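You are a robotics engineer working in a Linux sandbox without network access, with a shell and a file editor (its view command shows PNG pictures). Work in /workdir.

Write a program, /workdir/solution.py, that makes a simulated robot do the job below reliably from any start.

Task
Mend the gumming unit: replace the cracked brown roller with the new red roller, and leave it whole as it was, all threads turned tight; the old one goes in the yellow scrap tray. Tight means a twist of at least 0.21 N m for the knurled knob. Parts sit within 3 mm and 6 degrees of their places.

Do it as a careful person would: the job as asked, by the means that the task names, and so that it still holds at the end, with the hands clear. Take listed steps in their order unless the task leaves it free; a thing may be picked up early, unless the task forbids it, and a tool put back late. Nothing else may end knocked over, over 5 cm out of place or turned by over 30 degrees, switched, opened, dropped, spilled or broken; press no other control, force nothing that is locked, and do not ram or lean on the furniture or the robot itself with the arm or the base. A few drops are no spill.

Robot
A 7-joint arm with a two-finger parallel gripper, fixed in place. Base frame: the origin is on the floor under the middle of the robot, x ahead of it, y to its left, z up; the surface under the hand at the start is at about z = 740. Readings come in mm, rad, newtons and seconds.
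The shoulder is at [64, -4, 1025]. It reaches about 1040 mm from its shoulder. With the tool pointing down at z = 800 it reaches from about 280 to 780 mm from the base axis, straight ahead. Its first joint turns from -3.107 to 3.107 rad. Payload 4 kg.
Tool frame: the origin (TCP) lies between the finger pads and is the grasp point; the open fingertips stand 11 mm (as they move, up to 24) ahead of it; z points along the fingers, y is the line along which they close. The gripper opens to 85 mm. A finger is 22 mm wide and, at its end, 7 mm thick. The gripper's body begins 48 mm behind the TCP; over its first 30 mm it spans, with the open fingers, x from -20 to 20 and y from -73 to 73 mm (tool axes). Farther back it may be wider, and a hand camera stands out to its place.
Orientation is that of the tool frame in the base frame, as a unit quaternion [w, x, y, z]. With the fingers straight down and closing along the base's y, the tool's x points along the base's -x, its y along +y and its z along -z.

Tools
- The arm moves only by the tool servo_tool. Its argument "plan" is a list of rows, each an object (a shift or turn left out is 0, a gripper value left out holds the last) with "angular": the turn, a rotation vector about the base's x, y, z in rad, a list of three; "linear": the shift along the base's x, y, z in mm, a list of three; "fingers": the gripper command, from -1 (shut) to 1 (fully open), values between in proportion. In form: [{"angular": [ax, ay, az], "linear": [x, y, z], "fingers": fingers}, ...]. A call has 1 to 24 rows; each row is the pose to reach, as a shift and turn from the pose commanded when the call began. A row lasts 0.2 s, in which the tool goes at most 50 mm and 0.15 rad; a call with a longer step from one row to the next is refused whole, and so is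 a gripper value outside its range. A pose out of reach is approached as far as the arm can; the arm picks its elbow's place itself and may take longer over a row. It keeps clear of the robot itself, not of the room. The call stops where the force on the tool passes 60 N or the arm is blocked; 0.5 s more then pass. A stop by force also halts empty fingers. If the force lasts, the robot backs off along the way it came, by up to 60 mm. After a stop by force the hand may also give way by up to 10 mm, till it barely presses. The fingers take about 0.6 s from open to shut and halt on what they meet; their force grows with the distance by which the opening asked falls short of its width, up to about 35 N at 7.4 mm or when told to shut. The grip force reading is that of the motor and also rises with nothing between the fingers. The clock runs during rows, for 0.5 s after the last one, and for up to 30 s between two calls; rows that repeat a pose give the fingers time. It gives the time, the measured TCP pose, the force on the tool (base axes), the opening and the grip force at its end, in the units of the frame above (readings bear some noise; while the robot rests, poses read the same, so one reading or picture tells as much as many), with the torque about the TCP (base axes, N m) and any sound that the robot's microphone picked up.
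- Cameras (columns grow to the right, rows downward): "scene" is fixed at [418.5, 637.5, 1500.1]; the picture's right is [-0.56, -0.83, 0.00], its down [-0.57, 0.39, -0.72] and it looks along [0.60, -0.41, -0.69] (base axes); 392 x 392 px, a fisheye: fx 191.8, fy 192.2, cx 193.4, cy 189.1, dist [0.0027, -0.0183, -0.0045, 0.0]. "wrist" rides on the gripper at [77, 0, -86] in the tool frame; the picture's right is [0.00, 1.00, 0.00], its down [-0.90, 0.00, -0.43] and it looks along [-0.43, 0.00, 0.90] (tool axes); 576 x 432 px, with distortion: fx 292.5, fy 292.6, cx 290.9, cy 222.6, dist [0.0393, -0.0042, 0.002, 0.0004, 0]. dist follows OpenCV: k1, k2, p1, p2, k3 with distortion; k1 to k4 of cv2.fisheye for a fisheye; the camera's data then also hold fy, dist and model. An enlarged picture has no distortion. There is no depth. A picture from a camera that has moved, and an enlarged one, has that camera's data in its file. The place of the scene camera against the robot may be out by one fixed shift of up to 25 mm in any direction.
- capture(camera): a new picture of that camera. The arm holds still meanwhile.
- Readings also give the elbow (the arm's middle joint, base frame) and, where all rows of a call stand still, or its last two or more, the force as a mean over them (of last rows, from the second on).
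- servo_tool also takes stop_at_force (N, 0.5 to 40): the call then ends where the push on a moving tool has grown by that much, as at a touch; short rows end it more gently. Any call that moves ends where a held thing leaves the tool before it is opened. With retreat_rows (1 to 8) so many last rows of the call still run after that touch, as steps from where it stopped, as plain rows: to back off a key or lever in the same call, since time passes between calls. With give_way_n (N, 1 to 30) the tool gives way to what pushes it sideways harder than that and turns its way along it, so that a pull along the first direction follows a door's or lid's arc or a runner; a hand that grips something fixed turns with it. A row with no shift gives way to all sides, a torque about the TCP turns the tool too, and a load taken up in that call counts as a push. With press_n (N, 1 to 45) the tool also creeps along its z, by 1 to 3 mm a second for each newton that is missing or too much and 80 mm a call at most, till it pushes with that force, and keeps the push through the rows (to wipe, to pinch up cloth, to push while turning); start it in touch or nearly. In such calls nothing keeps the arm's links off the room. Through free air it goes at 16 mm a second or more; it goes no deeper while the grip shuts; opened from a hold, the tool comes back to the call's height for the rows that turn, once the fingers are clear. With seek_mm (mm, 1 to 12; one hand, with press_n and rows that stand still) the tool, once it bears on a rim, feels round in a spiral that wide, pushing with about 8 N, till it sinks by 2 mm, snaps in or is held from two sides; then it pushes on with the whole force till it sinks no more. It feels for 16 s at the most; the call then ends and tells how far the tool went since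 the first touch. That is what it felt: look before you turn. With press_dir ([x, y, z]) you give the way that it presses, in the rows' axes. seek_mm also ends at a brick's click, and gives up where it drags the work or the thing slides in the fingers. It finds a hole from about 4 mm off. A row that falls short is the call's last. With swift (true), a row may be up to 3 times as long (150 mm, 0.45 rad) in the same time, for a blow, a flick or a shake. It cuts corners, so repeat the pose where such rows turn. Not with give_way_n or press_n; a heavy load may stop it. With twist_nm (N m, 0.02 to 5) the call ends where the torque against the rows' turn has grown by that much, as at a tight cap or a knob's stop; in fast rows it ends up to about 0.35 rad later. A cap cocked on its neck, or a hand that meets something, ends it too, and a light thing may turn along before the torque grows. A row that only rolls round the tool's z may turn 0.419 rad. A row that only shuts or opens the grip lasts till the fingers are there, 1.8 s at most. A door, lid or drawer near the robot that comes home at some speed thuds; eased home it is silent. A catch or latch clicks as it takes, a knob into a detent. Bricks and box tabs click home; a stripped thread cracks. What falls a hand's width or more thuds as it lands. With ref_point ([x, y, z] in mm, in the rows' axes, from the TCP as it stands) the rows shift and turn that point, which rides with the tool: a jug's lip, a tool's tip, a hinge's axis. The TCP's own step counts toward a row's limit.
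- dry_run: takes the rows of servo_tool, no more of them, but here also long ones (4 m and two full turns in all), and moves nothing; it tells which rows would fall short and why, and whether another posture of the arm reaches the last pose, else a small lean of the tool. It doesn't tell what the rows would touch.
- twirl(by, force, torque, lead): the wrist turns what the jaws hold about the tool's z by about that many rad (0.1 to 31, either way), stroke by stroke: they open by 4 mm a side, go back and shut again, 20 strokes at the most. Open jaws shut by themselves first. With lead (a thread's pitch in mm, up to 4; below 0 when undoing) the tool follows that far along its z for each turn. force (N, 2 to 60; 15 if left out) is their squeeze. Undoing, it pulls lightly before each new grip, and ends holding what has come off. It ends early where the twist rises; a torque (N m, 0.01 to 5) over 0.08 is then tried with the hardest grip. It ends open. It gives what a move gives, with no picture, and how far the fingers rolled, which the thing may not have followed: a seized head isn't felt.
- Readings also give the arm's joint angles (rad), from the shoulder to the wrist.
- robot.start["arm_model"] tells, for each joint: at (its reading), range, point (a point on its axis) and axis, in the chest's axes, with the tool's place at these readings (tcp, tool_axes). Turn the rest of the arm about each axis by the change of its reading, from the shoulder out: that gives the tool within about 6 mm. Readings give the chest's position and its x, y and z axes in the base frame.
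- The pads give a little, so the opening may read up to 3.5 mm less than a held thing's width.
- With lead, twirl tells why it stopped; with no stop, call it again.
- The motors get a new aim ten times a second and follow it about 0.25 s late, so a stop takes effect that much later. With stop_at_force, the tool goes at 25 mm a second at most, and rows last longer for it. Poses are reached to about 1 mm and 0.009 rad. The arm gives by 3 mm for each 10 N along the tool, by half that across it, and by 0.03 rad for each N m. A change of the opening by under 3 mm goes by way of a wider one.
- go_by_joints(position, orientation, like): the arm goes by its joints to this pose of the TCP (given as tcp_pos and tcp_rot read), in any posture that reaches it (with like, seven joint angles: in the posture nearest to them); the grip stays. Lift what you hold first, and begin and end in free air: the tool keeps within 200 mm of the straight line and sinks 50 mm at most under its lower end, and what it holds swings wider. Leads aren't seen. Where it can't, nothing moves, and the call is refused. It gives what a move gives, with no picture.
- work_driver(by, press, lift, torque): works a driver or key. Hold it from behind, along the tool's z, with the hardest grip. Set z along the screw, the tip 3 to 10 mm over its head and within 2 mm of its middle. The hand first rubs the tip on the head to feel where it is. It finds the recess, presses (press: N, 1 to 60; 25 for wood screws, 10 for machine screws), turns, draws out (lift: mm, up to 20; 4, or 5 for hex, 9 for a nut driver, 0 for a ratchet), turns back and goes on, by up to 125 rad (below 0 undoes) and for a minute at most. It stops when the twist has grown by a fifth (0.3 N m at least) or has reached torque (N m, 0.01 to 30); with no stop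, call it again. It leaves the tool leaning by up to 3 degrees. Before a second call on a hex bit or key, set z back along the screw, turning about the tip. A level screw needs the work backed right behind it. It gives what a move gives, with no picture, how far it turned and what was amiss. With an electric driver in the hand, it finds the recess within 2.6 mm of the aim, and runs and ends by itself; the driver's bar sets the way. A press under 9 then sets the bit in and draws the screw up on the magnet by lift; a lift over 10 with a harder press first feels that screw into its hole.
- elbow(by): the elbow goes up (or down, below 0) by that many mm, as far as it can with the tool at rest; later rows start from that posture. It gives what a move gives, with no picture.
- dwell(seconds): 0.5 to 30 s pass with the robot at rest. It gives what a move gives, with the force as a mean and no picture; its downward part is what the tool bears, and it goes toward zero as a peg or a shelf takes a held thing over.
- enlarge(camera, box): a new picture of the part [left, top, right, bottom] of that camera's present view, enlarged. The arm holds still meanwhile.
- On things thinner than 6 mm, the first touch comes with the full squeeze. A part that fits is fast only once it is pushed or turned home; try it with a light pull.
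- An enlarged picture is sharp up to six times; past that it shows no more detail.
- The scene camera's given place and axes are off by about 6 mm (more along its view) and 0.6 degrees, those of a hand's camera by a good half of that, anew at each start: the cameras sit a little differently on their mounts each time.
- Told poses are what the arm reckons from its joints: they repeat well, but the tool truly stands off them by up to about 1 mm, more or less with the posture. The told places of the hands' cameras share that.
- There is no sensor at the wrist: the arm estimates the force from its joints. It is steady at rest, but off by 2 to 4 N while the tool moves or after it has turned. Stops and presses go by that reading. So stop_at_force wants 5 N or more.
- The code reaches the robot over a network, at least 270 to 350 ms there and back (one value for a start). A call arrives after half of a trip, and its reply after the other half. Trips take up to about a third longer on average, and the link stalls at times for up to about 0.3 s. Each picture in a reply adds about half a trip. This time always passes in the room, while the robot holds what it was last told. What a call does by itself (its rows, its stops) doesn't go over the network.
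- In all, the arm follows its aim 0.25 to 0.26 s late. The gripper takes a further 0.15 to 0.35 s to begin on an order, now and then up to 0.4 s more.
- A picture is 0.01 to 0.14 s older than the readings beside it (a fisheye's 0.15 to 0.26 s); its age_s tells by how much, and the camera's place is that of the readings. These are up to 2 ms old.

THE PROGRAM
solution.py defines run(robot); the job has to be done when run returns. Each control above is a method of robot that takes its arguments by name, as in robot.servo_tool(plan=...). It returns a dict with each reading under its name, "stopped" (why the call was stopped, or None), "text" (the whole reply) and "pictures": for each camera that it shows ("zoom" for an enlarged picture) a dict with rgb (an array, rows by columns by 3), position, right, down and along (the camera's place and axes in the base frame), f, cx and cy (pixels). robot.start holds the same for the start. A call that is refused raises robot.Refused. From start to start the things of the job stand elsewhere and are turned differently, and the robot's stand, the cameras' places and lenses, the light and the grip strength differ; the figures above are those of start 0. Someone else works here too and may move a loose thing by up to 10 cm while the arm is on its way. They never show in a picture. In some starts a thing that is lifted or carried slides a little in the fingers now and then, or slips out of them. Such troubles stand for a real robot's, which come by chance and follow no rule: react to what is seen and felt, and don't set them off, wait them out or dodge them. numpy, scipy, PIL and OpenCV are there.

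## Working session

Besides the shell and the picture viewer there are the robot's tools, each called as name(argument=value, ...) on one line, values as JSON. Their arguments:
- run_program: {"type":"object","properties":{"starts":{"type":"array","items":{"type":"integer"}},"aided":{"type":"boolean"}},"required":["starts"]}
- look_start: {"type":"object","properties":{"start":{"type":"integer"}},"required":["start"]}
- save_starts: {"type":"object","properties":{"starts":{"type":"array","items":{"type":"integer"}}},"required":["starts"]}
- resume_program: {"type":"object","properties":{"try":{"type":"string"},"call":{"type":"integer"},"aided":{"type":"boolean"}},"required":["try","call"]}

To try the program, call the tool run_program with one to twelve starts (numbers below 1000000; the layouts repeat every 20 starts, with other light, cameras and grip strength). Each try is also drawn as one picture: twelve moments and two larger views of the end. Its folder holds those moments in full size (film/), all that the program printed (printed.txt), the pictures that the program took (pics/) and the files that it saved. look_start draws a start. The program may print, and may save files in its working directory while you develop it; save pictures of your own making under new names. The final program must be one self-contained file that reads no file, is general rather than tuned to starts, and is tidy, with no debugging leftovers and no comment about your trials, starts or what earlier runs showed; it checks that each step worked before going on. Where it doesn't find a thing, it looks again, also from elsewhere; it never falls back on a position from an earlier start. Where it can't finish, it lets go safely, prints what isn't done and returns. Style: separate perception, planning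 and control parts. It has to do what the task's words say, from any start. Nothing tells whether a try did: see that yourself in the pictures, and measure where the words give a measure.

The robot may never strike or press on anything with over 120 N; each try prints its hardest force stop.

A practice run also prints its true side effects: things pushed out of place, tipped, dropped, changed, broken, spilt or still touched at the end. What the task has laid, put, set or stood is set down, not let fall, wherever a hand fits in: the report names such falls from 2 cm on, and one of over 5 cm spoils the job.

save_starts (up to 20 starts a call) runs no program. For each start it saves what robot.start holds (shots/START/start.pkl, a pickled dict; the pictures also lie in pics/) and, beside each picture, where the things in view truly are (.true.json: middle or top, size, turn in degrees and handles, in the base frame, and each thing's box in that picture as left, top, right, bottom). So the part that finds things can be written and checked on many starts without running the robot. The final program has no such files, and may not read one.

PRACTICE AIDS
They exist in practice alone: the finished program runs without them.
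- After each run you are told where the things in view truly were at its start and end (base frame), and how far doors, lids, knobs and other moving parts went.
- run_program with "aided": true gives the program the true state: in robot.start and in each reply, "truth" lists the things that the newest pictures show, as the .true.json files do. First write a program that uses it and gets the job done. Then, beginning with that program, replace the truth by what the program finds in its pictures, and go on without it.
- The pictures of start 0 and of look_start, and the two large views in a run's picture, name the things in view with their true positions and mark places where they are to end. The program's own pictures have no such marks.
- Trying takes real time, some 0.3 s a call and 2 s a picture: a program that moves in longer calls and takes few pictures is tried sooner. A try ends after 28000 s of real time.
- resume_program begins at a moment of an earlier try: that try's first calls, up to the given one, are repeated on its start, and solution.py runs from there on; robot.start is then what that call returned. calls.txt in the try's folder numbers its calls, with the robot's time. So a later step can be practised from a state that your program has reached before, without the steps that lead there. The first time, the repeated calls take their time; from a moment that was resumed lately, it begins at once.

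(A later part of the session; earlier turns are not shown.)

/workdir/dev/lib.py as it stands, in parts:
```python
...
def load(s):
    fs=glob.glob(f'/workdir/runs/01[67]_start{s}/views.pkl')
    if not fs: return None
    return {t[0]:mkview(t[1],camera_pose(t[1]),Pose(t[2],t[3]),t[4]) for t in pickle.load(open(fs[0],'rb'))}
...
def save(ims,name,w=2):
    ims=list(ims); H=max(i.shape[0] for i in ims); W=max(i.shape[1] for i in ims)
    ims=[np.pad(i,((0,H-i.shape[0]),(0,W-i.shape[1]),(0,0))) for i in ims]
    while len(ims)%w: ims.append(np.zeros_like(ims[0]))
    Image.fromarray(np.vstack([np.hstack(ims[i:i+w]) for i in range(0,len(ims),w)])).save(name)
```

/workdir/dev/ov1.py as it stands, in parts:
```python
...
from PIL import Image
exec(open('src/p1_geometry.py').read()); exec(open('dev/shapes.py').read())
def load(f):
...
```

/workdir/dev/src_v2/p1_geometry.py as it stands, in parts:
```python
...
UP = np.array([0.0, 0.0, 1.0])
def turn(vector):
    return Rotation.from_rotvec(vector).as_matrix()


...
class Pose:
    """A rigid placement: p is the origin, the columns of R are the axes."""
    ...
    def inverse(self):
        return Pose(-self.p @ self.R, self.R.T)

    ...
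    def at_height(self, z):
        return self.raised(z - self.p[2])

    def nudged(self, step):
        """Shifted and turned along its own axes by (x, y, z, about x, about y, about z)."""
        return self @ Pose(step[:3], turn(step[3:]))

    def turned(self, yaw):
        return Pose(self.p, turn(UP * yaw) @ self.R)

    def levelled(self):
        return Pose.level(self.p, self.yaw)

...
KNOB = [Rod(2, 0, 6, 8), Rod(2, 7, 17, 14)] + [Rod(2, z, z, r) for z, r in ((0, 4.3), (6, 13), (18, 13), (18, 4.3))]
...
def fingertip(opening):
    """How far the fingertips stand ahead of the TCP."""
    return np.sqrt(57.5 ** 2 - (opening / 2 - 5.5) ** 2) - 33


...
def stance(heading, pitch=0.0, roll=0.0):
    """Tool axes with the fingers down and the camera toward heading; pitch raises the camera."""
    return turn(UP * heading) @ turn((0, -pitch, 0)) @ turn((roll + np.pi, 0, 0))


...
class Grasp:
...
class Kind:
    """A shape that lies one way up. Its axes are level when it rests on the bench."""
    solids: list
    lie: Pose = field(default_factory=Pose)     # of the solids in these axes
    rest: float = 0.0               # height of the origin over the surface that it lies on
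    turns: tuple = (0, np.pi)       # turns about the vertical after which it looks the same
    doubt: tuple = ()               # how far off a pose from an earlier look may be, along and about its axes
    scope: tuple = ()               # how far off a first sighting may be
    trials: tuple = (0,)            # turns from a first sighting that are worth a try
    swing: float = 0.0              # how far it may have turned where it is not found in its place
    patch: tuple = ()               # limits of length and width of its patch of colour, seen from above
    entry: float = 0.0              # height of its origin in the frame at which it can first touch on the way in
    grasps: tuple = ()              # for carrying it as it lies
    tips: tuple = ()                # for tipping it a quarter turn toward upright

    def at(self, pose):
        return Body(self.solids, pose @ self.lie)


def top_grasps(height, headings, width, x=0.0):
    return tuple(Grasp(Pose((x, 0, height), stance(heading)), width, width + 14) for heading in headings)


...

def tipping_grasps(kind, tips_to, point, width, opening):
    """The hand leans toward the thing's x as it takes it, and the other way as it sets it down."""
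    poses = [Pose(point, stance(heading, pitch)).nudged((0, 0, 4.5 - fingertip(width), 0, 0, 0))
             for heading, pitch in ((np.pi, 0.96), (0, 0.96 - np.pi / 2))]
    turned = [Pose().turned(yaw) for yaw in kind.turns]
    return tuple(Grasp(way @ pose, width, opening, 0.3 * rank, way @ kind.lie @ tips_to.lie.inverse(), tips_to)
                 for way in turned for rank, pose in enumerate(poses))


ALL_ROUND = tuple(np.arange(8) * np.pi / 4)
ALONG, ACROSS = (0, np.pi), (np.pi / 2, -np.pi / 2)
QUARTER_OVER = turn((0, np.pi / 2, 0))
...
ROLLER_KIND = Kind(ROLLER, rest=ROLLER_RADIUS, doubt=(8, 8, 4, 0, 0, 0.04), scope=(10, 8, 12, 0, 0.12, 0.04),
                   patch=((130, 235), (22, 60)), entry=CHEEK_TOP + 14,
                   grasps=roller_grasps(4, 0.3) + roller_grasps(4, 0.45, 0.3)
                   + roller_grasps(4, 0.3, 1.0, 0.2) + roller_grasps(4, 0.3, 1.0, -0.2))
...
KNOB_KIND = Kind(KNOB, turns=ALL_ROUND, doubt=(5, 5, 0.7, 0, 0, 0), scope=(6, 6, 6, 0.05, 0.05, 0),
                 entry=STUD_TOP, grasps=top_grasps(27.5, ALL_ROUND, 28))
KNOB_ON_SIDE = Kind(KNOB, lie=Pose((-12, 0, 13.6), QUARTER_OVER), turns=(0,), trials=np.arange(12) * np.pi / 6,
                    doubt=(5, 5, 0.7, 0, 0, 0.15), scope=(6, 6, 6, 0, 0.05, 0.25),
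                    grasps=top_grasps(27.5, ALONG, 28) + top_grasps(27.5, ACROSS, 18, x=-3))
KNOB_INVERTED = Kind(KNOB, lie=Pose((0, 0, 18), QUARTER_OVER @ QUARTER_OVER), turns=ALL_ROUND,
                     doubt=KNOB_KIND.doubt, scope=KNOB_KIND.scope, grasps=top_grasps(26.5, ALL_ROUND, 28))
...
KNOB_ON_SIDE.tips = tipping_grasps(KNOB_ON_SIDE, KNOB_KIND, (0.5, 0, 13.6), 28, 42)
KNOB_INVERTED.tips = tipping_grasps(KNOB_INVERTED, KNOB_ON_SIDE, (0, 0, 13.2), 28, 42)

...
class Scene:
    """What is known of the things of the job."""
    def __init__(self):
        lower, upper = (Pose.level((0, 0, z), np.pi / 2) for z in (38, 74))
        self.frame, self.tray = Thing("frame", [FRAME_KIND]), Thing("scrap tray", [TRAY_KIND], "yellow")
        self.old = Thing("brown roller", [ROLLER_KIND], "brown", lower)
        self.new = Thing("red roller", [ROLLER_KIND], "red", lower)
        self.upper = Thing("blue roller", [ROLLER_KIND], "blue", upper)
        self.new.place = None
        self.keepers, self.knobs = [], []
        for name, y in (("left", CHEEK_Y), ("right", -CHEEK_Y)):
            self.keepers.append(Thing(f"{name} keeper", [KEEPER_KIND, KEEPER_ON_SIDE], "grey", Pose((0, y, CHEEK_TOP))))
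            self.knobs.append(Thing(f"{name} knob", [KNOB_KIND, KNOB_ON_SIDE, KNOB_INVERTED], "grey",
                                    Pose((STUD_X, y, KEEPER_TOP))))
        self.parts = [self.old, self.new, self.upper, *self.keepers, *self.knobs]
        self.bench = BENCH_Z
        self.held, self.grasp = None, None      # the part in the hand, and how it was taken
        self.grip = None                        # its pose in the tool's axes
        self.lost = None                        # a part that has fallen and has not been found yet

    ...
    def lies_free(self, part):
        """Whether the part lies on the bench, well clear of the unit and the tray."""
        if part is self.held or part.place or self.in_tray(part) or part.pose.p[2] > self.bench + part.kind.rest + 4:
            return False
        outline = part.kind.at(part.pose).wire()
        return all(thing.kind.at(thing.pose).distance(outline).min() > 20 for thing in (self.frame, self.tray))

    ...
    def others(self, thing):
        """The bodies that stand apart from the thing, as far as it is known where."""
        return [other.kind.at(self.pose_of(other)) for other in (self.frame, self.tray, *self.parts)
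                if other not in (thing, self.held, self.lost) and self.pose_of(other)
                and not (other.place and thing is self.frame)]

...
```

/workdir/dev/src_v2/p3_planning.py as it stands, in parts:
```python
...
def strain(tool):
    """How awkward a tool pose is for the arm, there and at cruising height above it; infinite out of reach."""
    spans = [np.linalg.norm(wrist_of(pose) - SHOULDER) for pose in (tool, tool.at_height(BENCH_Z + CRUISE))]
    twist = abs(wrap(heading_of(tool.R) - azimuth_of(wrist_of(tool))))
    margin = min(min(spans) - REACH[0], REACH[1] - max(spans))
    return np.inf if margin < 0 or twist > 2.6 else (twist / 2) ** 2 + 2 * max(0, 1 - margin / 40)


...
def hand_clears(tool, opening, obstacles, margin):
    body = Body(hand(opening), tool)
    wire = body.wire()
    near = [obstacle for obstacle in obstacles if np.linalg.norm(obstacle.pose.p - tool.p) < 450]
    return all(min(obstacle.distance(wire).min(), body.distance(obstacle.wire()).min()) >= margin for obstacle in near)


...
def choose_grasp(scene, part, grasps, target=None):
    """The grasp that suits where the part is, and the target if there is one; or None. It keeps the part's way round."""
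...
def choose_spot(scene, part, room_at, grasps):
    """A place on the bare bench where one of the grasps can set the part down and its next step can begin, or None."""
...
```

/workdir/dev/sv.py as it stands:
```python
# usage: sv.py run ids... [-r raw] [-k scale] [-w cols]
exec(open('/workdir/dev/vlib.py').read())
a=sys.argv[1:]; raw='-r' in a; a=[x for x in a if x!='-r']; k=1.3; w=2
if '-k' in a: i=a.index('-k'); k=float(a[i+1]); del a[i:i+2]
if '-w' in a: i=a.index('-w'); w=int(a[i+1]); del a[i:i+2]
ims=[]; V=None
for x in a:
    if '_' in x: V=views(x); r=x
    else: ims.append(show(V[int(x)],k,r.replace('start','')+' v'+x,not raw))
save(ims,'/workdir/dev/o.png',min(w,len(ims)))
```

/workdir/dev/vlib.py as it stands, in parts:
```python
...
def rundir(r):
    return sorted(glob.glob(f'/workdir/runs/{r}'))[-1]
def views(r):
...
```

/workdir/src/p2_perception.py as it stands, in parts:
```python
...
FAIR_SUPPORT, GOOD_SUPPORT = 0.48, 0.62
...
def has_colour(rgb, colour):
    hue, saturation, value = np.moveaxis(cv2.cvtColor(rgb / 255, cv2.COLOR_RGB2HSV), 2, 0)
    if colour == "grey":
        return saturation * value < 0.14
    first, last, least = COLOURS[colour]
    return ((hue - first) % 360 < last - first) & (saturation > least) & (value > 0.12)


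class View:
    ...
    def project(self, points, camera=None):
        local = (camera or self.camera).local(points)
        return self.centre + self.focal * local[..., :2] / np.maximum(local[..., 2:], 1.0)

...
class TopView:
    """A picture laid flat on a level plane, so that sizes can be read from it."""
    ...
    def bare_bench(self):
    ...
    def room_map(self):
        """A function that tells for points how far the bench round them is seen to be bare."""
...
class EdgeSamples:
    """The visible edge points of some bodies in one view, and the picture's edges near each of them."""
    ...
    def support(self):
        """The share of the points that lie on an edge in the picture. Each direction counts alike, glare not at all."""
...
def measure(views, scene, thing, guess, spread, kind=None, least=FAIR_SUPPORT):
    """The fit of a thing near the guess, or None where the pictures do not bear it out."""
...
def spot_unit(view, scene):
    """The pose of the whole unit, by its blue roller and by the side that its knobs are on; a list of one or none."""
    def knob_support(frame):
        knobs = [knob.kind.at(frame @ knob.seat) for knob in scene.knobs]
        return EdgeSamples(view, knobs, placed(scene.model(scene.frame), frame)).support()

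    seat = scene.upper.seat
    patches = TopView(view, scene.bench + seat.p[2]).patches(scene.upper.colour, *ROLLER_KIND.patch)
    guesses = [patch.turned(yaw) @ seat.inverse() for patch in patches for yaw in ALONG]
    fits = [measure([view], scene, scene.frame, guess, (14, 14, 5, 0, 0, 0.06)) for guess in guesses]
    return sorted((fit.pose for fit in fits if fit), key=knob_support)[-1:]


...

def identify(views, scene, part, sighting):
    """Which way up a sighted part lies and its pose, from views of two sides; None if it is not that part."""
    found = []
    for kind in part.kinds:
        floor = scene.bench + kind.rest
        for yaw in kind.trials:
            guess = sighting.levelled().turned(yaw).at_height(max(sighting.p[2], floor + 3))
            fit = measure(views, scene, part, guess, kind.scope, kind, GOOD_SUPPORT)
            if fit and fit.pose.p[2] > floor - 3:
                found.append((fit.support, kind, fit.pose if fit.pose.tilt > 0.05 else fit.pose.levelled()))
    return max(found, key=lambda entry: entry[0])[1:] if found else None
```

View /workdir/dev/o.png

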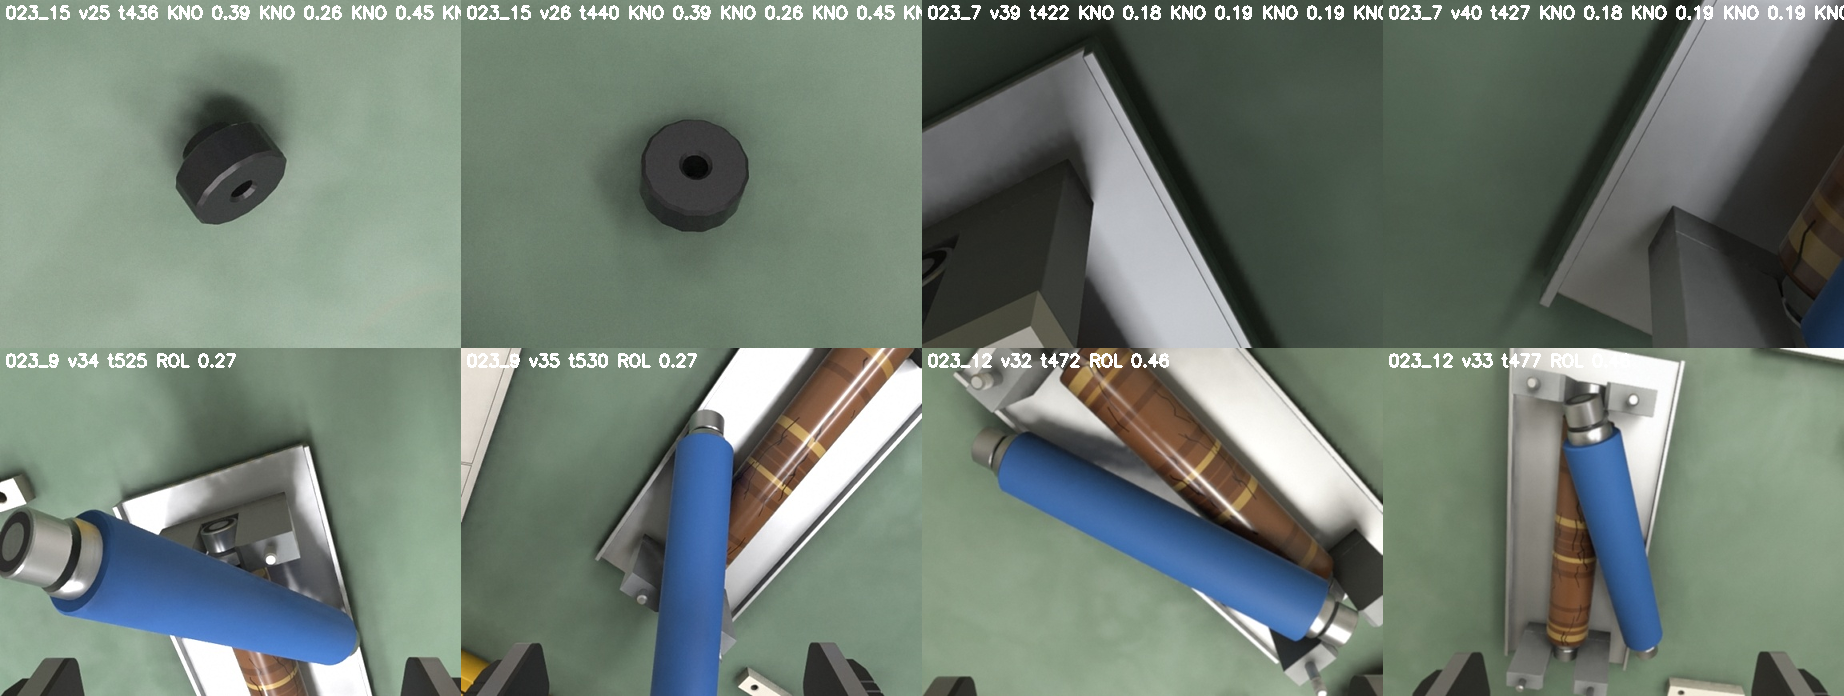

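```bash
cd /workdir; python3 - <<'E'
p='src/p1_geometry.py'; s=open(p).read()
old=s[s.index('def tipping_grasps'):s.index('ALL_ROUND =')]
new='''def tipping_grasps(kind, tips_to, point, width, opening):
    """The hand leans toward the thing's x as it takes it, and the other way as it sets it down."""
    tilt = kind.lie @ tips_to.lie.inverse()
    poses = [Pose(point, stance(heading, share * tilt.tilt)).nudged((0, 0, 4.5 - fingertip(width), 0, 0, 0))
             for heading, share in ((np.pi, 0.61), (0, -0.39))]
    ways = [Pose().turned(yaw) for yaw in kind.turns]
    return tuple(Grasp(way @ pose, width, opening, 0.3 * rank, way @ tilt, tips_to)
                 for way in ways for rank, pose in enumerate(poses))


'''
s=s.replace(old,new)
s=s.replace('''KNOB_INVERTED = Kind(''','''KNOB_LEANING = Kind(KNOB, lie=Pose((-9, 0, 5.5), turn((0, 0.84, 0))), turns=(0,), trials=KNOB_ON_SIDE.trials,
                    doubt=KNOB_ON_SIDE.doubt, scope=KNOB_ON_SIDE.scope, grasps=top_grasps(27.5, ALONG, 28))
KNOB_INVERTED = Kind(''')
s=s.replace('''KNOB_INVERTED.tips =''','''KNOB_LEANING.tips = tipping_grasps(KNOB_LEANING, KNOB_KIND, (0.5, 0, 13.8), 28, 42)
KNOB_INVERTED.tips =''')
s=s.replace("[KNOB_KIND, KNOB_ON_SIDE, KNOB_INVERTED], \"grey\",\n                                    Pose","[KNOB_KIND, KNOB_LEANING, KNOB_ON_SIDE, KNOB_INVERTED], \"grey\",\n                                    Pose")
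s=s.replace("for tipping it a quarter turn toward upright","for tipping it toward upright")
open(p,'w').write(s)

p='src/p2_perception.py'; s=open(p).read()
old=s[s.index('def identify'):]
new='''def fit_colour(views, colour, guess):
    """The rough pose, at any slant, at which a roller near the guess covers its colour best in all the views."""
    masks = [cv2.GaussianBlur(np.float32(has_colour(view.rgb, colour)), (0, 0), 3) for view in views]
    inner = [(x, y) for x in range(-80, 81, 20) for y in (-13, 0, 13)]
    outer = [(x, y) for x in range(-80, 81, 20) for y in (-24, 24)] + [(x, y) for x in (-106, 106) for y in (-9, 0, 9)]
    along, across = np.array(inner + outer).T[..., None, None]
    signs = np.r_[np.ones(len(inner)), -np.ones(len(outer))]
    random = np.random.default_rng(0)
    mean, spread = np.r_[guess.p, guess.yaw, 0], np.diag([25, 25, 35, 0.25, 0.45]) ** 2
    for _ in range(9):
        trials = random.multivariate_normal(mean, spread, 2500)
        middle, (yaw, slant) = trials[:, :3], trials[:, 3:].T
        axis = np.c_[np.cos(yaw) * np.cos(slant), np.sin(yaw) * np.cos(slant), -np.sin(slant)]
        score = 0
        for view, mask in zip(views, masks):
            side = np.cross(axis, middle - view.camera.p)
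            pixels = view.project(middle + along * axis + across * side / np.linalg.norm(side, axis=1, keepdims=True))
            score = score + signs @ cv2.remap(mask, *np.float32(np.moveaxis(pixels, -1, 0)), cv2.INTER_LINEAR)
        best = trials[np.argsort(-score)[:80]]
        mean, spread = best.mean(axis=0), 1.5 * np.cov(best.T)
    return Pose(mean[:3], turn(UP * mean[3]) @ turn((0, mean[4], 0)))


def identify(views, scene, part, sighting):
    """Which way up a sighted part lies and its pose, from views of two sides; None if it is not that part."""
    found = []
    for kind in part.kinds:
        floor = scene.bench + kind.rest
        guesses = [sighting.levelled().turned(yaw).at_height(max(sighting.p[2], floor + 3)) for yaw in kind.trials]
        if kind is ROLLER_KIND:
            guesses.append(fit_colour(views, part.colour, sighting))
        for guess in guesses:
            fit = measure(views, scene, part, guess, kind.scope, kind, GOOD_SUPPORT)
            if fit and fit.pose.p[2] > floor - 3:
                found.append((fit.support, kind, fit.pose if fit.pose.tilt > 0.05 else fit.pose.levelled()))
    return max(found, key=lambda entry: entry[0])[1:] if found else None
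'''
s=s.replace(old,new)
open(p,'w').write(s)
E
cat >> dev/vlib.py <<'E'
def scene_at(r,t):
    """Scene from the last saved state before time t."""
    S=pickle.load(open(rundir(r)+'/states.pkl','rb')); d=max((d for d in S.values() if d['reading']['time']<=t),key=lambda d:d['reading']['time'])
    sc=Scene(); P=lambda p:p and Pose(*p); T=[sc.frame,sc.tray,*sc.parts]
    for th,(k,*ps) in zip(T,d['things']):
        if r.startswith('023') and th.kinds[0] is KNOB_KIND and k: k+=1
        th.kind=th.kinds[k]; th.place,th.pose,th.spot,th.seat=map(P,ps)
    sc.bench=d['bench']; return sc
def thing(sc,name): return [t for t in (sc.frame,sc.tray,*sc.parts) if t.name==name][0]
def inspections(r):
    import re
    for l in open(rundir(r)+'/log.txt'):
        m=re.match(r'\s*([\d.]+) INSPECTED (\w+) (\w+ \w+) .* true (.*) v(\d+)',l)
        if m: yield float(m[1]),m[2]=='True',m[3],eval(m[4]),int(m[5])
E
cat > dev/t16.py <<'E'
from vlib import *
ims=[]
for r,name,n in (('023_start15','right knob',3),('023_start14','left knob',9),('023_start9','blue roller',5),('023_start12','blue roller',5),('023_start1','blue roller',2),('023_start1','brown roller',2),('023_start6','brown roller',3),('023_start1','red roller',3)):
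    V=views(r); c=0
    for t,ok,nm,tr,i in inspections(r):
        if nm!=name: continue
        g=V[i].fits[0]['guess']
        if 'knob' in nm and np.linalg.norm(g.p[:2]-tr[0][:2])>20: continue
        c+=1
        if c>n: break
        sc=scene_at(r,t); part=thing(sc,nm); part.place=None; sc.lost=part; t0=time.time()
        f=identify(V[i:i+2],sc,part,g)
        extra=''
        if 'roller' in nm: q=fit_colour(V[i:i+2],part.colour,g); extra='col %s %.0f %.2f'%(q.p.round(0),np.degrees(q.yaw),q.tilt)
        print(r,i,nm,ok,tr,'guess',g.p.round(0),'->',f and (part.kinds.index(f[0]),f[1].p.round(1),round(np.degrees(f[1].yaw)),round(f[1].tilt,2),round(np.mean([EdgeSamples(v,[f[0].at(f[1])],sc.others(part)).support() for v in V[i:i+2]]),2)),extra,'%.1fs'%(time.time()-t0),flush=True)
E
cd dev; python3 t16.py
```

```text
023_start15 25 right knob False ([379.0, -259.0, 751.0], 96.0, 48) guess [ 378. -260.  744.] -> (1, array([ 378.1, -260.3,  740.4]), -110, np.float64(0.0), np.float64(0.42))  5.5s
023_start15 30 right knob False ([379.0, -259.0, 751.0], 96.0, 48) guess [ 379. -260.  744.] -> (1, array([ 377.9, -260.2,  740. ]), -110, np.float64(0.0), np.float64(0.38))  5.2s
023_start15 65 right knob False ([379.0, -259.0, 751.0], 96.0, 48) guess [ 379. -260.  744.] -> (1, array([ 377.6, -259.8,  739.9]), -110, np.float64(0.0), np.float64(0.64))  5.3s
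023_start14 15 left knob False ([493.0, 94.0, 751.0], -163.0, 48) guess [492.  92. 743.] -> (1, array([491.3,  92. , 739.7]), -137, np.float64(0.0), np.float64(0.68))  6.2s
023_start14 22 left knob False ([493.0, 94.0, 751.0], -163.0, 48) guess [492.  92. 743.] -> (1, array([491.3,  91.8, 739.6]), -137, np.float64(0.0), np.float64(0.61))  5.3s
023_start14 137 left knob False ([553.0, -145.0, 855.0], -74.0, 0) guess [ 552. -144.  743.] -> None  2.7s
023_start14 156 left knob False ([493.0, 94.0, 751.0], -163.0, 48) guess [493.  92. 743.] -> (1, array([491.2,  91.9, 739.7]), -137, np.float64(0.0), np.float64(0.68))  5.2s
023_start14 180 left knob False ([553.0, -145.0, 855.0], -74.0, 0) guess [ 553. -144.  743.] -> None  2.7s
023_start14 199 left knob False ([493.0, 94.0, 751.0], -163.0, 48) guess [492.  92. 743.] -> (1, array([491.3,  91.9, 739.6]), -137, np.float64(0.0), np.float64(0.63))  5.4s
023_start14 225 left knob False ([553.0, -145.0, 855.0], -74.0, 0) guess [ 553. -144.  743.] -> None  3.2s
023_start14 244 left knob False ([493.0, 94.0, 751.0], -163.0, 48) guess [493.  92. 743.] -> (1, array([491.4,  91.9, 739.6]), -137, np.float64(0.0), np.float64(0.6))  5.7s
023_start14 270 left knob False ([553.0, -145.0, 855.0], -74.0, 0) guess [ 552. -144.  743.] -> None  2.8s
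023_start9 34 blue roller False ([637.0, 93.0, 834.0], -60.0, 64) guess [641.  99. 761.] -> None col [643.  80. 817.] 123 0.61 0.7s
023_start9 37 blue roller False ([637.0, 93.0, 834.0], -60.0, 64) guess [661.  70. 769.] -> None col [641.  84. 818.] 122 0.63 0.7s
023_start9 41 blue roller False ([637.0, 93.0, 834.0], -60.0, 64) guess [635.  93. 853.] -> (0, array([636.6,  92.9, 832.2]), 121, np.float64(0.66), np.float64(0.6)) col [640.  88. 829.] 121 0.59 0.8s
023_start9 44 blue roller False ([637.0, 93.0, 834.0], -60.0, 64) guess [643. 106. 796.] -> (0, array([636.7,  92.7, 832.8]), 121, np.float64(0.67), np.float64(0.78)) col [640.  87. 827.] 122 0.58 0.8s
023_start9 52 blue roller False ([637.0, 93.0, 834.0], -60.0, 64) guess [641.  99. 761.] -> None col [643.  80. 817.] 123 0.61 0.8s
023_start12 32 blue roller False ([493.0, -141.0, 799.0], -69.0, 136) guess [ 493. -144.  789.] -> (0, array([ 492.9, -140.5,  798.4]), 111, np.float64(0.25), np.float64(0.71)) col [ 490. -134.  797.] 111 0.22 0.8s
023_start12 35 blue roller False ([493.0, -141.0, 799.0], -69.0, 136) guess [ 494. -139.  768.] -> (0, array([ 492.9, -140.7,  798.3]), 111, np.float64(0.25), np.float64(0.62)) col [ 490. -134.  798.] 111 0.22 0.7s
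023_start12 38 blue roller False ([493.0, -141.0, 799.0], -69.0, 136) guess [ 500. -132.  820.] -> (0, array([ 492.8, -140.4,  798.1]), 111, np.float64(0.25), np.float64(0.66)) col [ 490. -134.  797.] 111 0.23 0.8s
023_start12 40 blue roller False ([493.0, -141.0, 799.0], -69.0, 136) guess [ 477. -148.  761.] -> (0, array([ 493. , -140.5,  798.5]), 111, np.float64(0.25), np.float64(0.64)) col [ 490. -135.  798.] 111 0.21 0.8s
023_start12 43 blue roller False ([493.0, -141.0, 799.0], -69.0, 136) guess [ 497. -133.  768.] -> (0, array([ 492.9, -140.4,  798. ]), 111, np.float64(0.25), np.float64(0.64)) col [ 490. -134.  798.] 111 0.22 0.8s
023_start1 40 blue roller True ([534.0, -87.0, 758.0], -90.0, 8) guess [534. -86. 762.] -> (0, array([533.9, -86.4, 758.6]), 90, np.float64(0.0), np.float64(0.82)) col [534. -85. 763.] 90 0.00 0.9s
023_start1 47 brown roller True ([679.0, -89.0, 778.0], -90.0, 1) guess [680. -93. 762.] -> (0, array([679. , -87.6, 778.7]), 90, np.float64(0.0), np.float64(0.78)) col [679. -78. 780.] 92 0.11 0.9s
023_start6 47 brown roller True ([580.0, 111.0, 778.0], -90.0, 63) guess [580. 111. 778.] -> (0, array([580.3, 111.2, 779.1]), 90, np.float64(0.0), np.float64(0.82)) col [581. 109. 781.] 90 0.03 0.8s
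023_start6 81 brown roller True ([640.0, 449.0, 762.0], 0.0, 64) guess [640. 449. 764.] -> (0, array([641.5, 450.3, 759.6]), -180, np.float64(0.0), np.float64(0.48)) col [651. 449. 769.] 179 0.02 0.7s
023_start1 9 red roller True ([638.0, -426.0, 767.0], 12.0, 0) guess [ 639. -425.  767.] -> (0, array([ 638.6, -424.4,  767. ]), 12, np.float64(0.0), np.float64(0.83)) col [ 639. -424.  768.] 12 0.00 0.5s
023_start1 58 red roller True ([640.0, -423.0, 767.0], 12.0, 26) guess [ 640. -421.  767.] -> (0, array([ 640.2, -421.8,  767. ]), 12, np.float64(0.0), np.float64(0.82)) col [ 641. -421.  768.] 12 0.01 0.7s
023_start1 64 red roller True ([678.0, -89.0, 778.0], 90.0, 26) guess [678. -88. 778.] -> (0, array([678.1, -88.2, 778.2]), 90, np.float64(0.0), np.float64(0.81)) col [679. -89. 783.] 90 0.02 0.7s
```

```bash
cd /workdir/runs; grep -h -B3 "TROUBLE in \(search\|inspect\|survey\)" 023_start*/log.txt | grep -v "fit v" | cut -c1-330 | awk 'NR<60'; cat 023_start11/printed.txt | head -30
```

```text
 821.1   > servo 15 [  0.1 569.   -0.1] [-0.   0.   1.3]  -> [434.7, 285.3, 1159.4] F [-0.6, -1.0, 0.7] Mz -0.1 w 84.8 j3/7 -1.079 -0.206 
 826.6   > servo 20 [-248.6 -737.6    0.2] [ 0.   -0.   -1.95]  -> [185.0, -453.1, 1160.2] F [-1.8, 0.4, 2.3] Mz -0.05 w 84.8 j3/7 0.682 0.084 
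 833.6   > servo 23 [  0.2 905.8  -0.1] [-0.  -0.   2.6]  -> [185.9, 452.8, 1160.6] F [-0.3, -2.6, 1.8] Mz -0.09 w 84.8 j3/7 -1.223 -0.265 
 833.6 TROUBLE in search the blue roller is nowhere to be seen
--
 877.7   > servo 15 [ -0. 569.   0.] [ 0.  -0.   1.3]  -> [434.3, 284.8, 1160.1] F [-1.4, -1.5, 0.5] Mz -0.12 w 84.8 j3/7 -1.121 -0.23 
 883.5   > servo 20 [-248.5 -737.4   -0. ] [-0.   -0.   -1.95]  -> [185.5, -452.6, 1160.5] F [0.3, 0.0, 0.4] Mz -0.08 w 84.8 j3/7 0.698 0.086 
 890.3   > servo 23 [  0.1 905.7  -0.2] [-0.   0.   2.6]  -> [185.8, 452.6, 1159.9] F [-1.4, -0.3, 0.3] Mz -0.22 w 84.8 j3/7 -1.229 -0.265 
 890.3 TROUBLE in search the blue roller is nowhere to be seen
--
 932.7   > servo 15 [ -0.2 568.9   0. ] [-0.  -0.   1.3]  -> [434.0, 285.0, 1159.9] F [0.6, 0.1, 0.0] Mz -0.04 w 84.8 j3/7 -1.145 -0.232 
 938.2   > servo 20 [-248.4 -737.5    0. ] [-0.    0.   -1.95]  -> [185.5, -452.8, 1160.7] F [-1.1, -1.0, 1.3] Mz -0.03 w 84.8 j3/7 0.668 0.084 
 945.1   > servo 23 [  0.1 905.7  -0.2] [ 0.  -0.   2.6]  -> [185.8, 453.1, 1160.0] F [0.4, 1.3, 0.9] Mz -0.15 w 84.8 j3/7 -1.237 -0.269 
 945.1 TROUBLE in search the blue roller is nowhere to be seen
--
 992.3   > servo 15 [ -0.  568.9  -0. ] [-0.  -0.   1.3]  -> [434.0, 284.8, 1160.0] F [-1.8, -0.1, 1.6] Mz -0.14 w 84.8 j3/7 -1.136 -0.23 
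 997.8   > servo 20 [-248.4 -737.4    0. ] [-0.   -0.   -1.95]  -> [185.7, -453.0, 1160.1] F [-2.3, 1.1, 0.5] Mz 0.03 w 84.8 j3/7 0.674 0.075 
1004.7   > servo 23 [  0.  905.8  -0. ] [0.  0.  2.6]  -> [185.8, 453.1, 1160.1] F [-0.2, -2.0, 0.3] Mz -0.03 w 84.8 j3/7 -1.225 -0.262 
1004.7 TROUBLE in search the blue roller is nowhere to be seen
--
1052.9   > servo 15 [ -0.  568.9   0.1] [-0.  -0.   1.3]  -> [434.3, 284.2, 1159.8] F [-1.3, -0.7, 0.8] Mz -0.11 w 84.8 j3/7 -1.131 -0.218 
1058.9   > servo 20 [-248.5 -737.2    0.1] [-0.   -0.   -1.95]  -> [185.6, -453.3, 1159.6] F [-0.2, -0.5, -0.2] Mz -0.1 w 84.8 j3/7 0.658 0.084 
1065.8   > servo 23 [  0.  905.9   0.1] [ 0.  -0.   2.6]  -> [185.7, 452.8, 1160.1] F [-0.4, -0.3, 2.0] Mz 0.02 w 84.8 j3/7 -1.229 -0.271 
1065.8 TROUBLE in search the blue roller is nowhere to be seen
--
1115.1   > servo 15 [  0.1 568.7  -0.1] [0.  0.  1.3]  -> [434.0, 284.7, 1159.6] F [-1.1, 0.6, 1.5] Mz -0.12 w 84.8 j3/7 -1.152 -0.237 
1120.7   > servo 20 [-248.4 -737.4    0.1] [-0.   -0.   -1.95]  -> [185.5, -453.2, 1160.2] F [0.0, 0.9, 0.5] Mz -0.02 w 84.8 j3/7 0.721 0.084 
1128.0   > servo 23 [  0.1 905.9  -0.1] [0.  0.  2.6]  -> [186.4, 452.8, 1160.1] F [-2.3, -1.5, 2.0] Mz -0.19 w 84.8 j3/7 -1.227 -0.267 
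1128.0 TROUBLE in search the blue roller is nowhere to be seen
--
1172.8   > servo 15 [  0.  568.9  -0.1] [0.  0.  1.3]  -> [434.0, 284.9, 1159.4] F [0.1, -2.3, 1.0] Mz 0.13 w 84.8 j3/7 -1.148 -0.23 
1178.3   > servo 20 [-248.4 -737.5    0.2] [-0.    0.   -1.95]  -> [185.9, -452.7, 1160.1] F [-0.2, -0.7, 0.2] Mz -0.07 w 84.8 j3/7 0.67 0.079 
1185.2   > servo 23 [ -0.1 905.7  -0. ] [ 0.  -0.   2.6]  -> [186.2, 452.7, 1159.6] F [-0.4, 1.0, 1.3] Mz -0.04 w 84.8 j3/7 -1.22 -0.26 
1185.2 TROUBLE in search the blue roller is nowhere to be seen
--
 562.5   > servo 15 [  0.  568.8   0. ] [0.  0.  1.3]  -> [434.0, 284.7, 1159.6] F [-2.0, -3.5, 0.1] Mz -0.01 w 85.0 j3/7 -0.346 -0.042 
 568.0   > servo 20 [-248.4 -737.4    0.1] [ 0.   -0.   -1.95]  -> [185.4, -453.6, 1160.1] F [-2.5, -0.4, -1.2] Mz 0.15 w 85.0 j3/7 1.035 0.147 
 574.5   > servo 23 [  0.1 906.   -0. ] [0.  0.  2.6]  -> [186.1, 453.6, 1159.7] F [-1.2, -2.5, -0.9] Mz -0.17 w 85.0 j3/7 -1.246 -0.283 
 574.5 TROUBLE in search the blue roller is nowhere to be seen
--
1499.4 INSPECTED False left knob kind 1  False true ([553.0, -145.0, 855.0], -74.0, 0) v169
1506.7   > servo 20 [ 35.9 557.4 155.5] [-0.33 -0.13  2.47]  -> [155.0, -28.4, 1025.0] F [-1.5, -0.3, 0.5] Mz -0.03 w 85.2 j3/7 2.978 0.396 ["out of reach, approached as far as the arm can: row 13 (row 13: the arm would meet the robot's body; short by 8.0 mm and 0.035 rad)"]
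1508.1   > servo 19 [ 30.7 481.3 135. ] [ 0.06 -0.27  2.14]  -> [155.4, -9.9, 1030.8] F [-0.4, -1.0, -1.0] Mz -0.01 w 85.2 j3/7 2.974 0.265 ["out of reach, approached as far as the arm can: row 1 (row 1: the arm would meet the robot's body; short by 10.0 mm and 0.035 rad)"]
1508.1 TROUBLE in search the arm did not reach [ 186.  453. 1160.] (None)
--
1794.1 INSPECTED False left knob kind 1  False true ([553.0, -145.0, 855.0], -74.0, 0) v214
1802.3   > servo 20 [ 35.7 557.1 155.5] [-0.32 -0.13  2.47]  -> [155.6, -15.2, 1028.4] F [-0.7, -0.7, 0.6] Mz -0.09 w 85.2 j3/7 2.976 0.356 ["out of reach, approached as far as the arm can: row 14 (row 14: the arm would meet the robot's body; short by 24.0 mm and 0.105 rad)"]
1803.4   > servo 19 [ 30.1 468.1 131.6] [ 0.07 -0.26  2.08]  -> [155.7, -15.7, 1028.6] F [-0.2, -0.3, 0.8] Mz -0.07 w 85.2 j3/7 2.976 0.354 ["out of reach, approached as far as the arm can: row 1 (row 1: the arm would meet the robot's body; short by 29.0 mm and 0.122 rad)"]
1803.4 TROUBLE in search the arm did not reach [ 186.  453. 1160.] (None)
--
2095.6 INSPECTED False left knob kind 1  False true ([553.0, -145.0, 855.0], -74.0, 0) v259
2105.0   > servo 20 [ 35.7 557.6 155.2] [-0.32 -0.13  2.47]  -> [155.8, -17.6, 1028.9] F [-1.1, -1.1, -1.4] Mz -0.1 w 85.2 j3/7 2.983 0.389 ["out of reach, approached as far as the arm can: row 14 (row 14: the arm would meet the robot's body; short by 25.0 mm and 0.105 rad)"]
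2106.1   > servo 19 [ 29.9 470.5 131.1] [ 0.06 -0.26  2.09]  -> [155.8, -16.7, 1029.5] F [-0.5, -1.0, -0.1] Mz -0.2 w 85.2 j3/7 2.985 0.393 ["out of reach, approached as far as the arm can: row 1 (row 1: the arm would meet the robot's body; short by 28.0 mm and 0.122 rad)"]
2106.1 TROUBLE in search the arm did not reach [ 186.  453. 1160.] (None)
--
2393.6 INSPECTED False left knob kind 1  False true ([553.0, -145.0, 855.0], -74.0, 0) v300
2403.7   > servo 20 [ 35.5 557.3 155.3] [-0.33 -0.13  2.47]  -> [156.2, -8.4, 1030.9] F [0.1, -1.7, 0.1] Mz -0.05 w 85.2 j3/7 2.972 0.274 ["out of reach, approached as far as the arm can: row 14 (row 14: the arm would meet the robot's body; short by 17.0 mm and 0.07 rad)"]
2404.8   > servo 19 [ 29.5 461.3 129.1] [ 0.07 -0.25  2.06]  -> [156.1, -8.6, 1030.8] F [0.1, -1.2, 0.2] Mz -0.05 w 85.2 j3/7 2.974 0.274 ["out of reach, approached as far as the arm can: row 1 (row 1: the arm would meet the robot's body; short by 28.0 mm and 0.122 rad)"]
2404.8 TROUBLE in search the arm did not reach [ 186.  453. 1160.] (None)
take off the right keeper: it slipped out of the fingers
take off the right keeper: there is no room to set it upright
take off the right keeper: there is no room to set it upright
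take off the right keeper: there is no room to set it upright
take off the right keeper: there is no room to set it upright
take off the right keeper: there is no room to set it upright
take off the right keeper: there is no room to set it upright
take off the right keeper: there is no room to set it upright
Not done: take off the right keeper; take off the blue roller; put the brown roller in the scrap tray; fit the red roller; fit the blue roller; fit the right keeper; fit the left keeper; fit the right knob; fit the left knob; see that the brown roller is still in the scrap tray
```

```bash
cd /workdir/runs; sed -n 178,204p 023_start11/log.txt | cut -c1-260; grep -n "INSPECTED\|TROUBLE\|STATE" 023_start11/log.txt | tail -32 | cut -c1-200; cd ../dev; python3 sv.py 023_start11 22 23 24 -k 1.1 -w 3
```

```text
 382.6   fit v23 FRAME up1 sup 0.29 at [ 666.7  -152.46  737.8 ] yaw 0.002 d [ 2.07 -3.21 -2.25] r[ 0.  0. 27.] 
 382.6   fit v23 FRAME up1 sup 0.31 at [ 629.52 -285.09  739.43] yaw -0.001 d [-0.12 -2.89 -0.62] r[ 0.  0. 24.] 
 382.6   fit v23 FRAME up1 sup 0.33 at [ 594.61 -141.11  738.24] yaw 0.004 d [-0.16 -2.4  -1.8 ] r[  0.   0. -19.] 
 382.6 SEARCH left keeper
 407.6   > servo 7 [-130.1  146.2   -0.1] [ 0.   -0.    0.29]  -> [449.6, 17.8, 1034.5] F [0.4, -0.4, -1.0] Mz -0.09 w 85.1 j3/7 -0.906 -0.066 
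 407.6   fit v24 KEEPER up1 sup 0.85 at [499.    20.17 741.16] yaw 0.004 d [ 0.45 -0.34  1.11] r[0. 0. 1.] 
 407.6   fit v24 KEEPER up1 sup 0.00 at [666.55 -45.99 740.05] yaw 0.003 d [0. 0. 0.] r[0. 0. 0.] 
 407.6   fit v24 KEEPER up1 sup 0.83 at [ 620.86 -102.31  740.77] yaw -1.568 d [-3.19 -3.67  0.72] r[ 0.  0. -1.] 
 407.6   fit v24 KEEPER up1 sup 0.93 at [ 626.37 -117.45  739.18] yaw -1.569 d [-2.03  1.83 -0.87] r[ 0.  0. -1.] 
 407.6   fit v24 KEEPER up1 sup 0.94 at [ 626.17 -144.47  739.7 ] yaw -1.572 d [-6.51  1.64 -0.35] r[ 0.  0. -4.] 
 407.6   fit v24 KEEPER up1 sup 0.00 at [652.55 -45.99 740.05] yaw 0.003 d [0. 0. 0.] r[0. 0. 0.] 
 407.6   fit v24 KEEPER up1 sup 0.50 at [656.11 195.2  740.37] yaw 0.193 d [ 0.   -0.31  0.32] r[ 0.  0. 15.] 
 407.6   fit v24 KEEPER up1 sup 1.00 at [ 625.86 -136.19  740.56] yaw 1.566 d [ 4.29 -1.33  0.51] r[ 0.  0. -8.] 
 407.6   fit v24 KEEPER up1 sup 0.00 at [628.05 -45.99 740.05] yaw -0.084 d [0. 0. 0.] r[0. 0. 0.] 
 407.6   fit v24 KEEPER up1 sup 0.00 at [628.05 -70.49 740.05] yaw 1.487 d [0. 0. 0.] r[0. 0. 0.] 
 407.6   fit v24 KEEPER up1 sup 0.50 at [624.92 155.56 738.04] yaw -0.010 d [-3.12  2.06 -2.  ] r[  0.   0. -13.] 
 407.6   fit v24 KEEPER up1 sup 0.54 at [644.71 -65.53 739.42] yaw -0.015 d [-4.34 -2.02 -0.63] r[  0.   0. -18.] 
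 407.6   fit v24 KEEPER up1 sup 0.74 at [630.19 -36.39 822.92] yaw -0.000 d [ 0.47 -0.98 -2.87] r[ 0. 60. -0.] 
 407.6   fit v24 KEEPER up1 sup 0.76 at [630.11 -36.25 823.42] yaw -0.000 d [ 0.4  -0.85 -9.37] r[ 0. 58. -0.] 
 407.6   fit v24 KEEPER up1 sup 0.64 at [629.09 -33.12 845.19] yaw -0.000 d [-0.63  2.29  5.4 ] r[ 0. 18. -0.] 
 407.6   fit v24 KEEPER up1 sup 0.62 at [627.89 -32.36 850.5 ] yaw -0.000 d [-1.83  3.05  3.71] r[-0. -6. -0.] 
 407.6   fit v24 KEEPER up1 sup 0.66 at [627.01 -31.84 853.9 ] yaw -0.000 d [-2.71  3.57  0.12] r[ -0. -19.  -0.] 
 407.6 INSPECT left keeper
 420.0   > servo 11 [ 183.7 -103.5 -107.2] [-0.14  0.28  0.87]  -> [633.2, -85.9, 927.4] F [1.0, 0.2, -1.1] Mz 0.05 w 85.1 j3/7 -0.84 0.672 
 425.0   > servo 18 [ -6.6 -36.6   0.1] [-0.  -0.  -2.2]  -> [627.1, -122.2, 927.7] F [0.6, 2.1, 0.3] Mz 0.18 w 85.1 j3/7 -0.335 -1.216 
 425.0   fit v25 KEEPER up1 sup 0.00 at [ 620.86 -102.31  743.05] yaw 1.573 d [0. 0. 0.] r[0. 0. 0.] 
 425.0   fit v25 KEEPER up0 sup 0.00 at [ 620.86 -102.31  743.05] yaw -3.139 d [0. 0. 0.] r[0. 0. 0.] 
2:   0.0 STATE 0
30:  48.6 INSPECTED True red roller kind 0  (array([ 581.61, -449.58,  766.98]), 175, np.float64(0.0)) true ([582.0, -449.0, 767.0], -5.0, 0) v8
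35:  53.7 STATE 24
88: 205.1 STATE 66
138: 345.1 STATE 105
205: 425.0 INSPECTED False left keeper kind 0  False true ([630.0, -245.0, 833.0], -90.0, 0) v25
211: 435.1 INSPECTED False left keeper kind 0  False true ([499.0, 20.0, 747.0], -90.0, 0) v27
217: 445.7 INSPECTED False left keeper kind 0  False true ([499.0, 20.0, 747.0], -90.0, 0) v29
241: 467.6 INSPECTED True left keeper kind 0  (array([498.85,  19.92, 740.68]), 0, np.float64(0.0)) true ([499.0, 20.0, 747.0], -90.0, 0) v32
243: 467.6 STATE 147
260: 489.9 TROUBLE in align it slipped out of the fingers
262: 489.9 STATE 158
301: 525.0 INSPECTED False right keeper kind 0  False true ([539.0, -280.0, 748.0], -127.0, 90) v38
307: 535.2 INSPECTED False right keeper kind 0  False true ([539.0, -280.0, 748.0], -127.0, 90) v40
313: 545.7 INSPECTED False right keeper kind 0  False true ([539.0, -280.0, 748.0], -127.0, 90) v42
337: 564.3 INSPECTED False right keeper kind 0  False true ([539.0, -280.0, 748.0], -127.0, 90) v45
343: 574.3 INSPECTED True right keeper kind 1  (array([ 538.59, -280.43,  740.75]), 50, np.float64(0.0)) true ([539.0, -280.0, 748.0], -127.0, 90) v47
348: 579.3 TROUBLE in set_right there is no room to set it upright
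350: 579.3 STATE 186
356: 583.0 TROUBLE in set_right there is no room to set it upright
358: 583.0 STATE 189
364: 586.6 TROUBLE in set_right there is no room to set it upright
366: 586.6 STATE 192
372: 590.4 TROUBLE in set_right there is no room to set it upright
374: 590.4 STATE 195
380: 594.0 TROUBLE in set_right there is no room to set it upright
382: 594.0 STATE 198
388: 597.8 TROUBLE in set_right there is no room to set it upright
390: 597.8 STATE 201
396: 601.7 TROUBLE in set_right there is no room to set it upright
398: 601.7 STATE 204
```

View /workdir/dev/o.png

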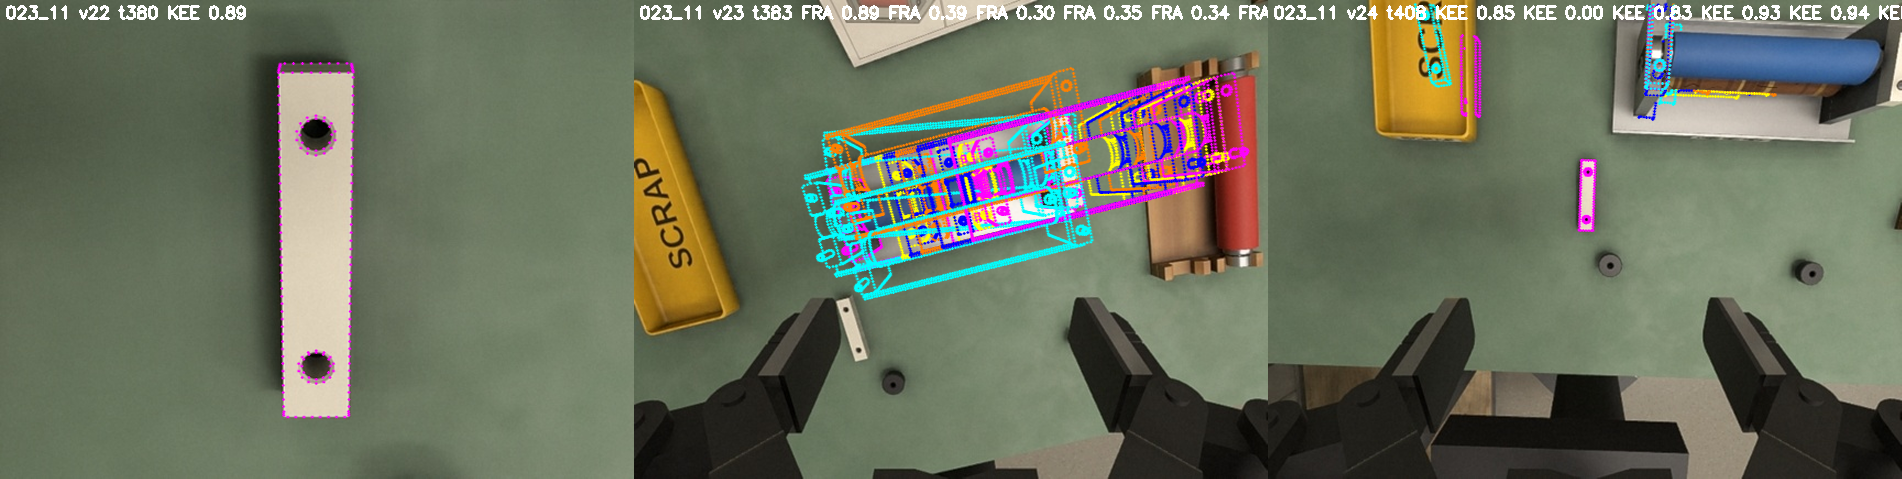

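```bash
cd /workdir/dev; cat > t17.py <<'E'
from vlib import *
r='023_start11'; V=views(r); sc=scene_at(r,580); part=thing(sc,'right keeper'); v=[v for v in V if 578<v.t<580][0]
tv=TopView(v,sc.bench); room=tv.room_map()
print(part.kinds.index(part.kind),part.pose.p,part.pose.yaw,sc.lies_free(part),[ (t.name,t.spot and t.spot.p) for t in sc.parts])
for g in part.kind.grasps:
    tool=part.pose@g.pose; print('grasp',strain(tool),[hand_clears(tool,g.opening,sc.others(part),m) for m in (0.1,2,5)])
g=choose_grasp(sc,part,part.kind.grasps); print(g and choose_spot(sc,part,room,[g]))
im=tv.rgb.copy(); im[~tv.bare_bench()]*=0.5
save([v.raw,im.astype(np.uint8)],'o.png')
E
python3 t17.py
```

```text
1 [ 538.59 -280.43  740.75] 0.8744035963148074 False [('brown roller', None), ('red roller', None), ('blue roller', array([ 479.54, -140.25,  758.05])), ('left keeper', None), ('right keeper', array([ 489.39, -300.26,  740.05])), ('left knob', None), ('right knob', None)]
grasp inf [False, False, False]
grasp 0.0069194251052436245 [False, False, False]
None
```

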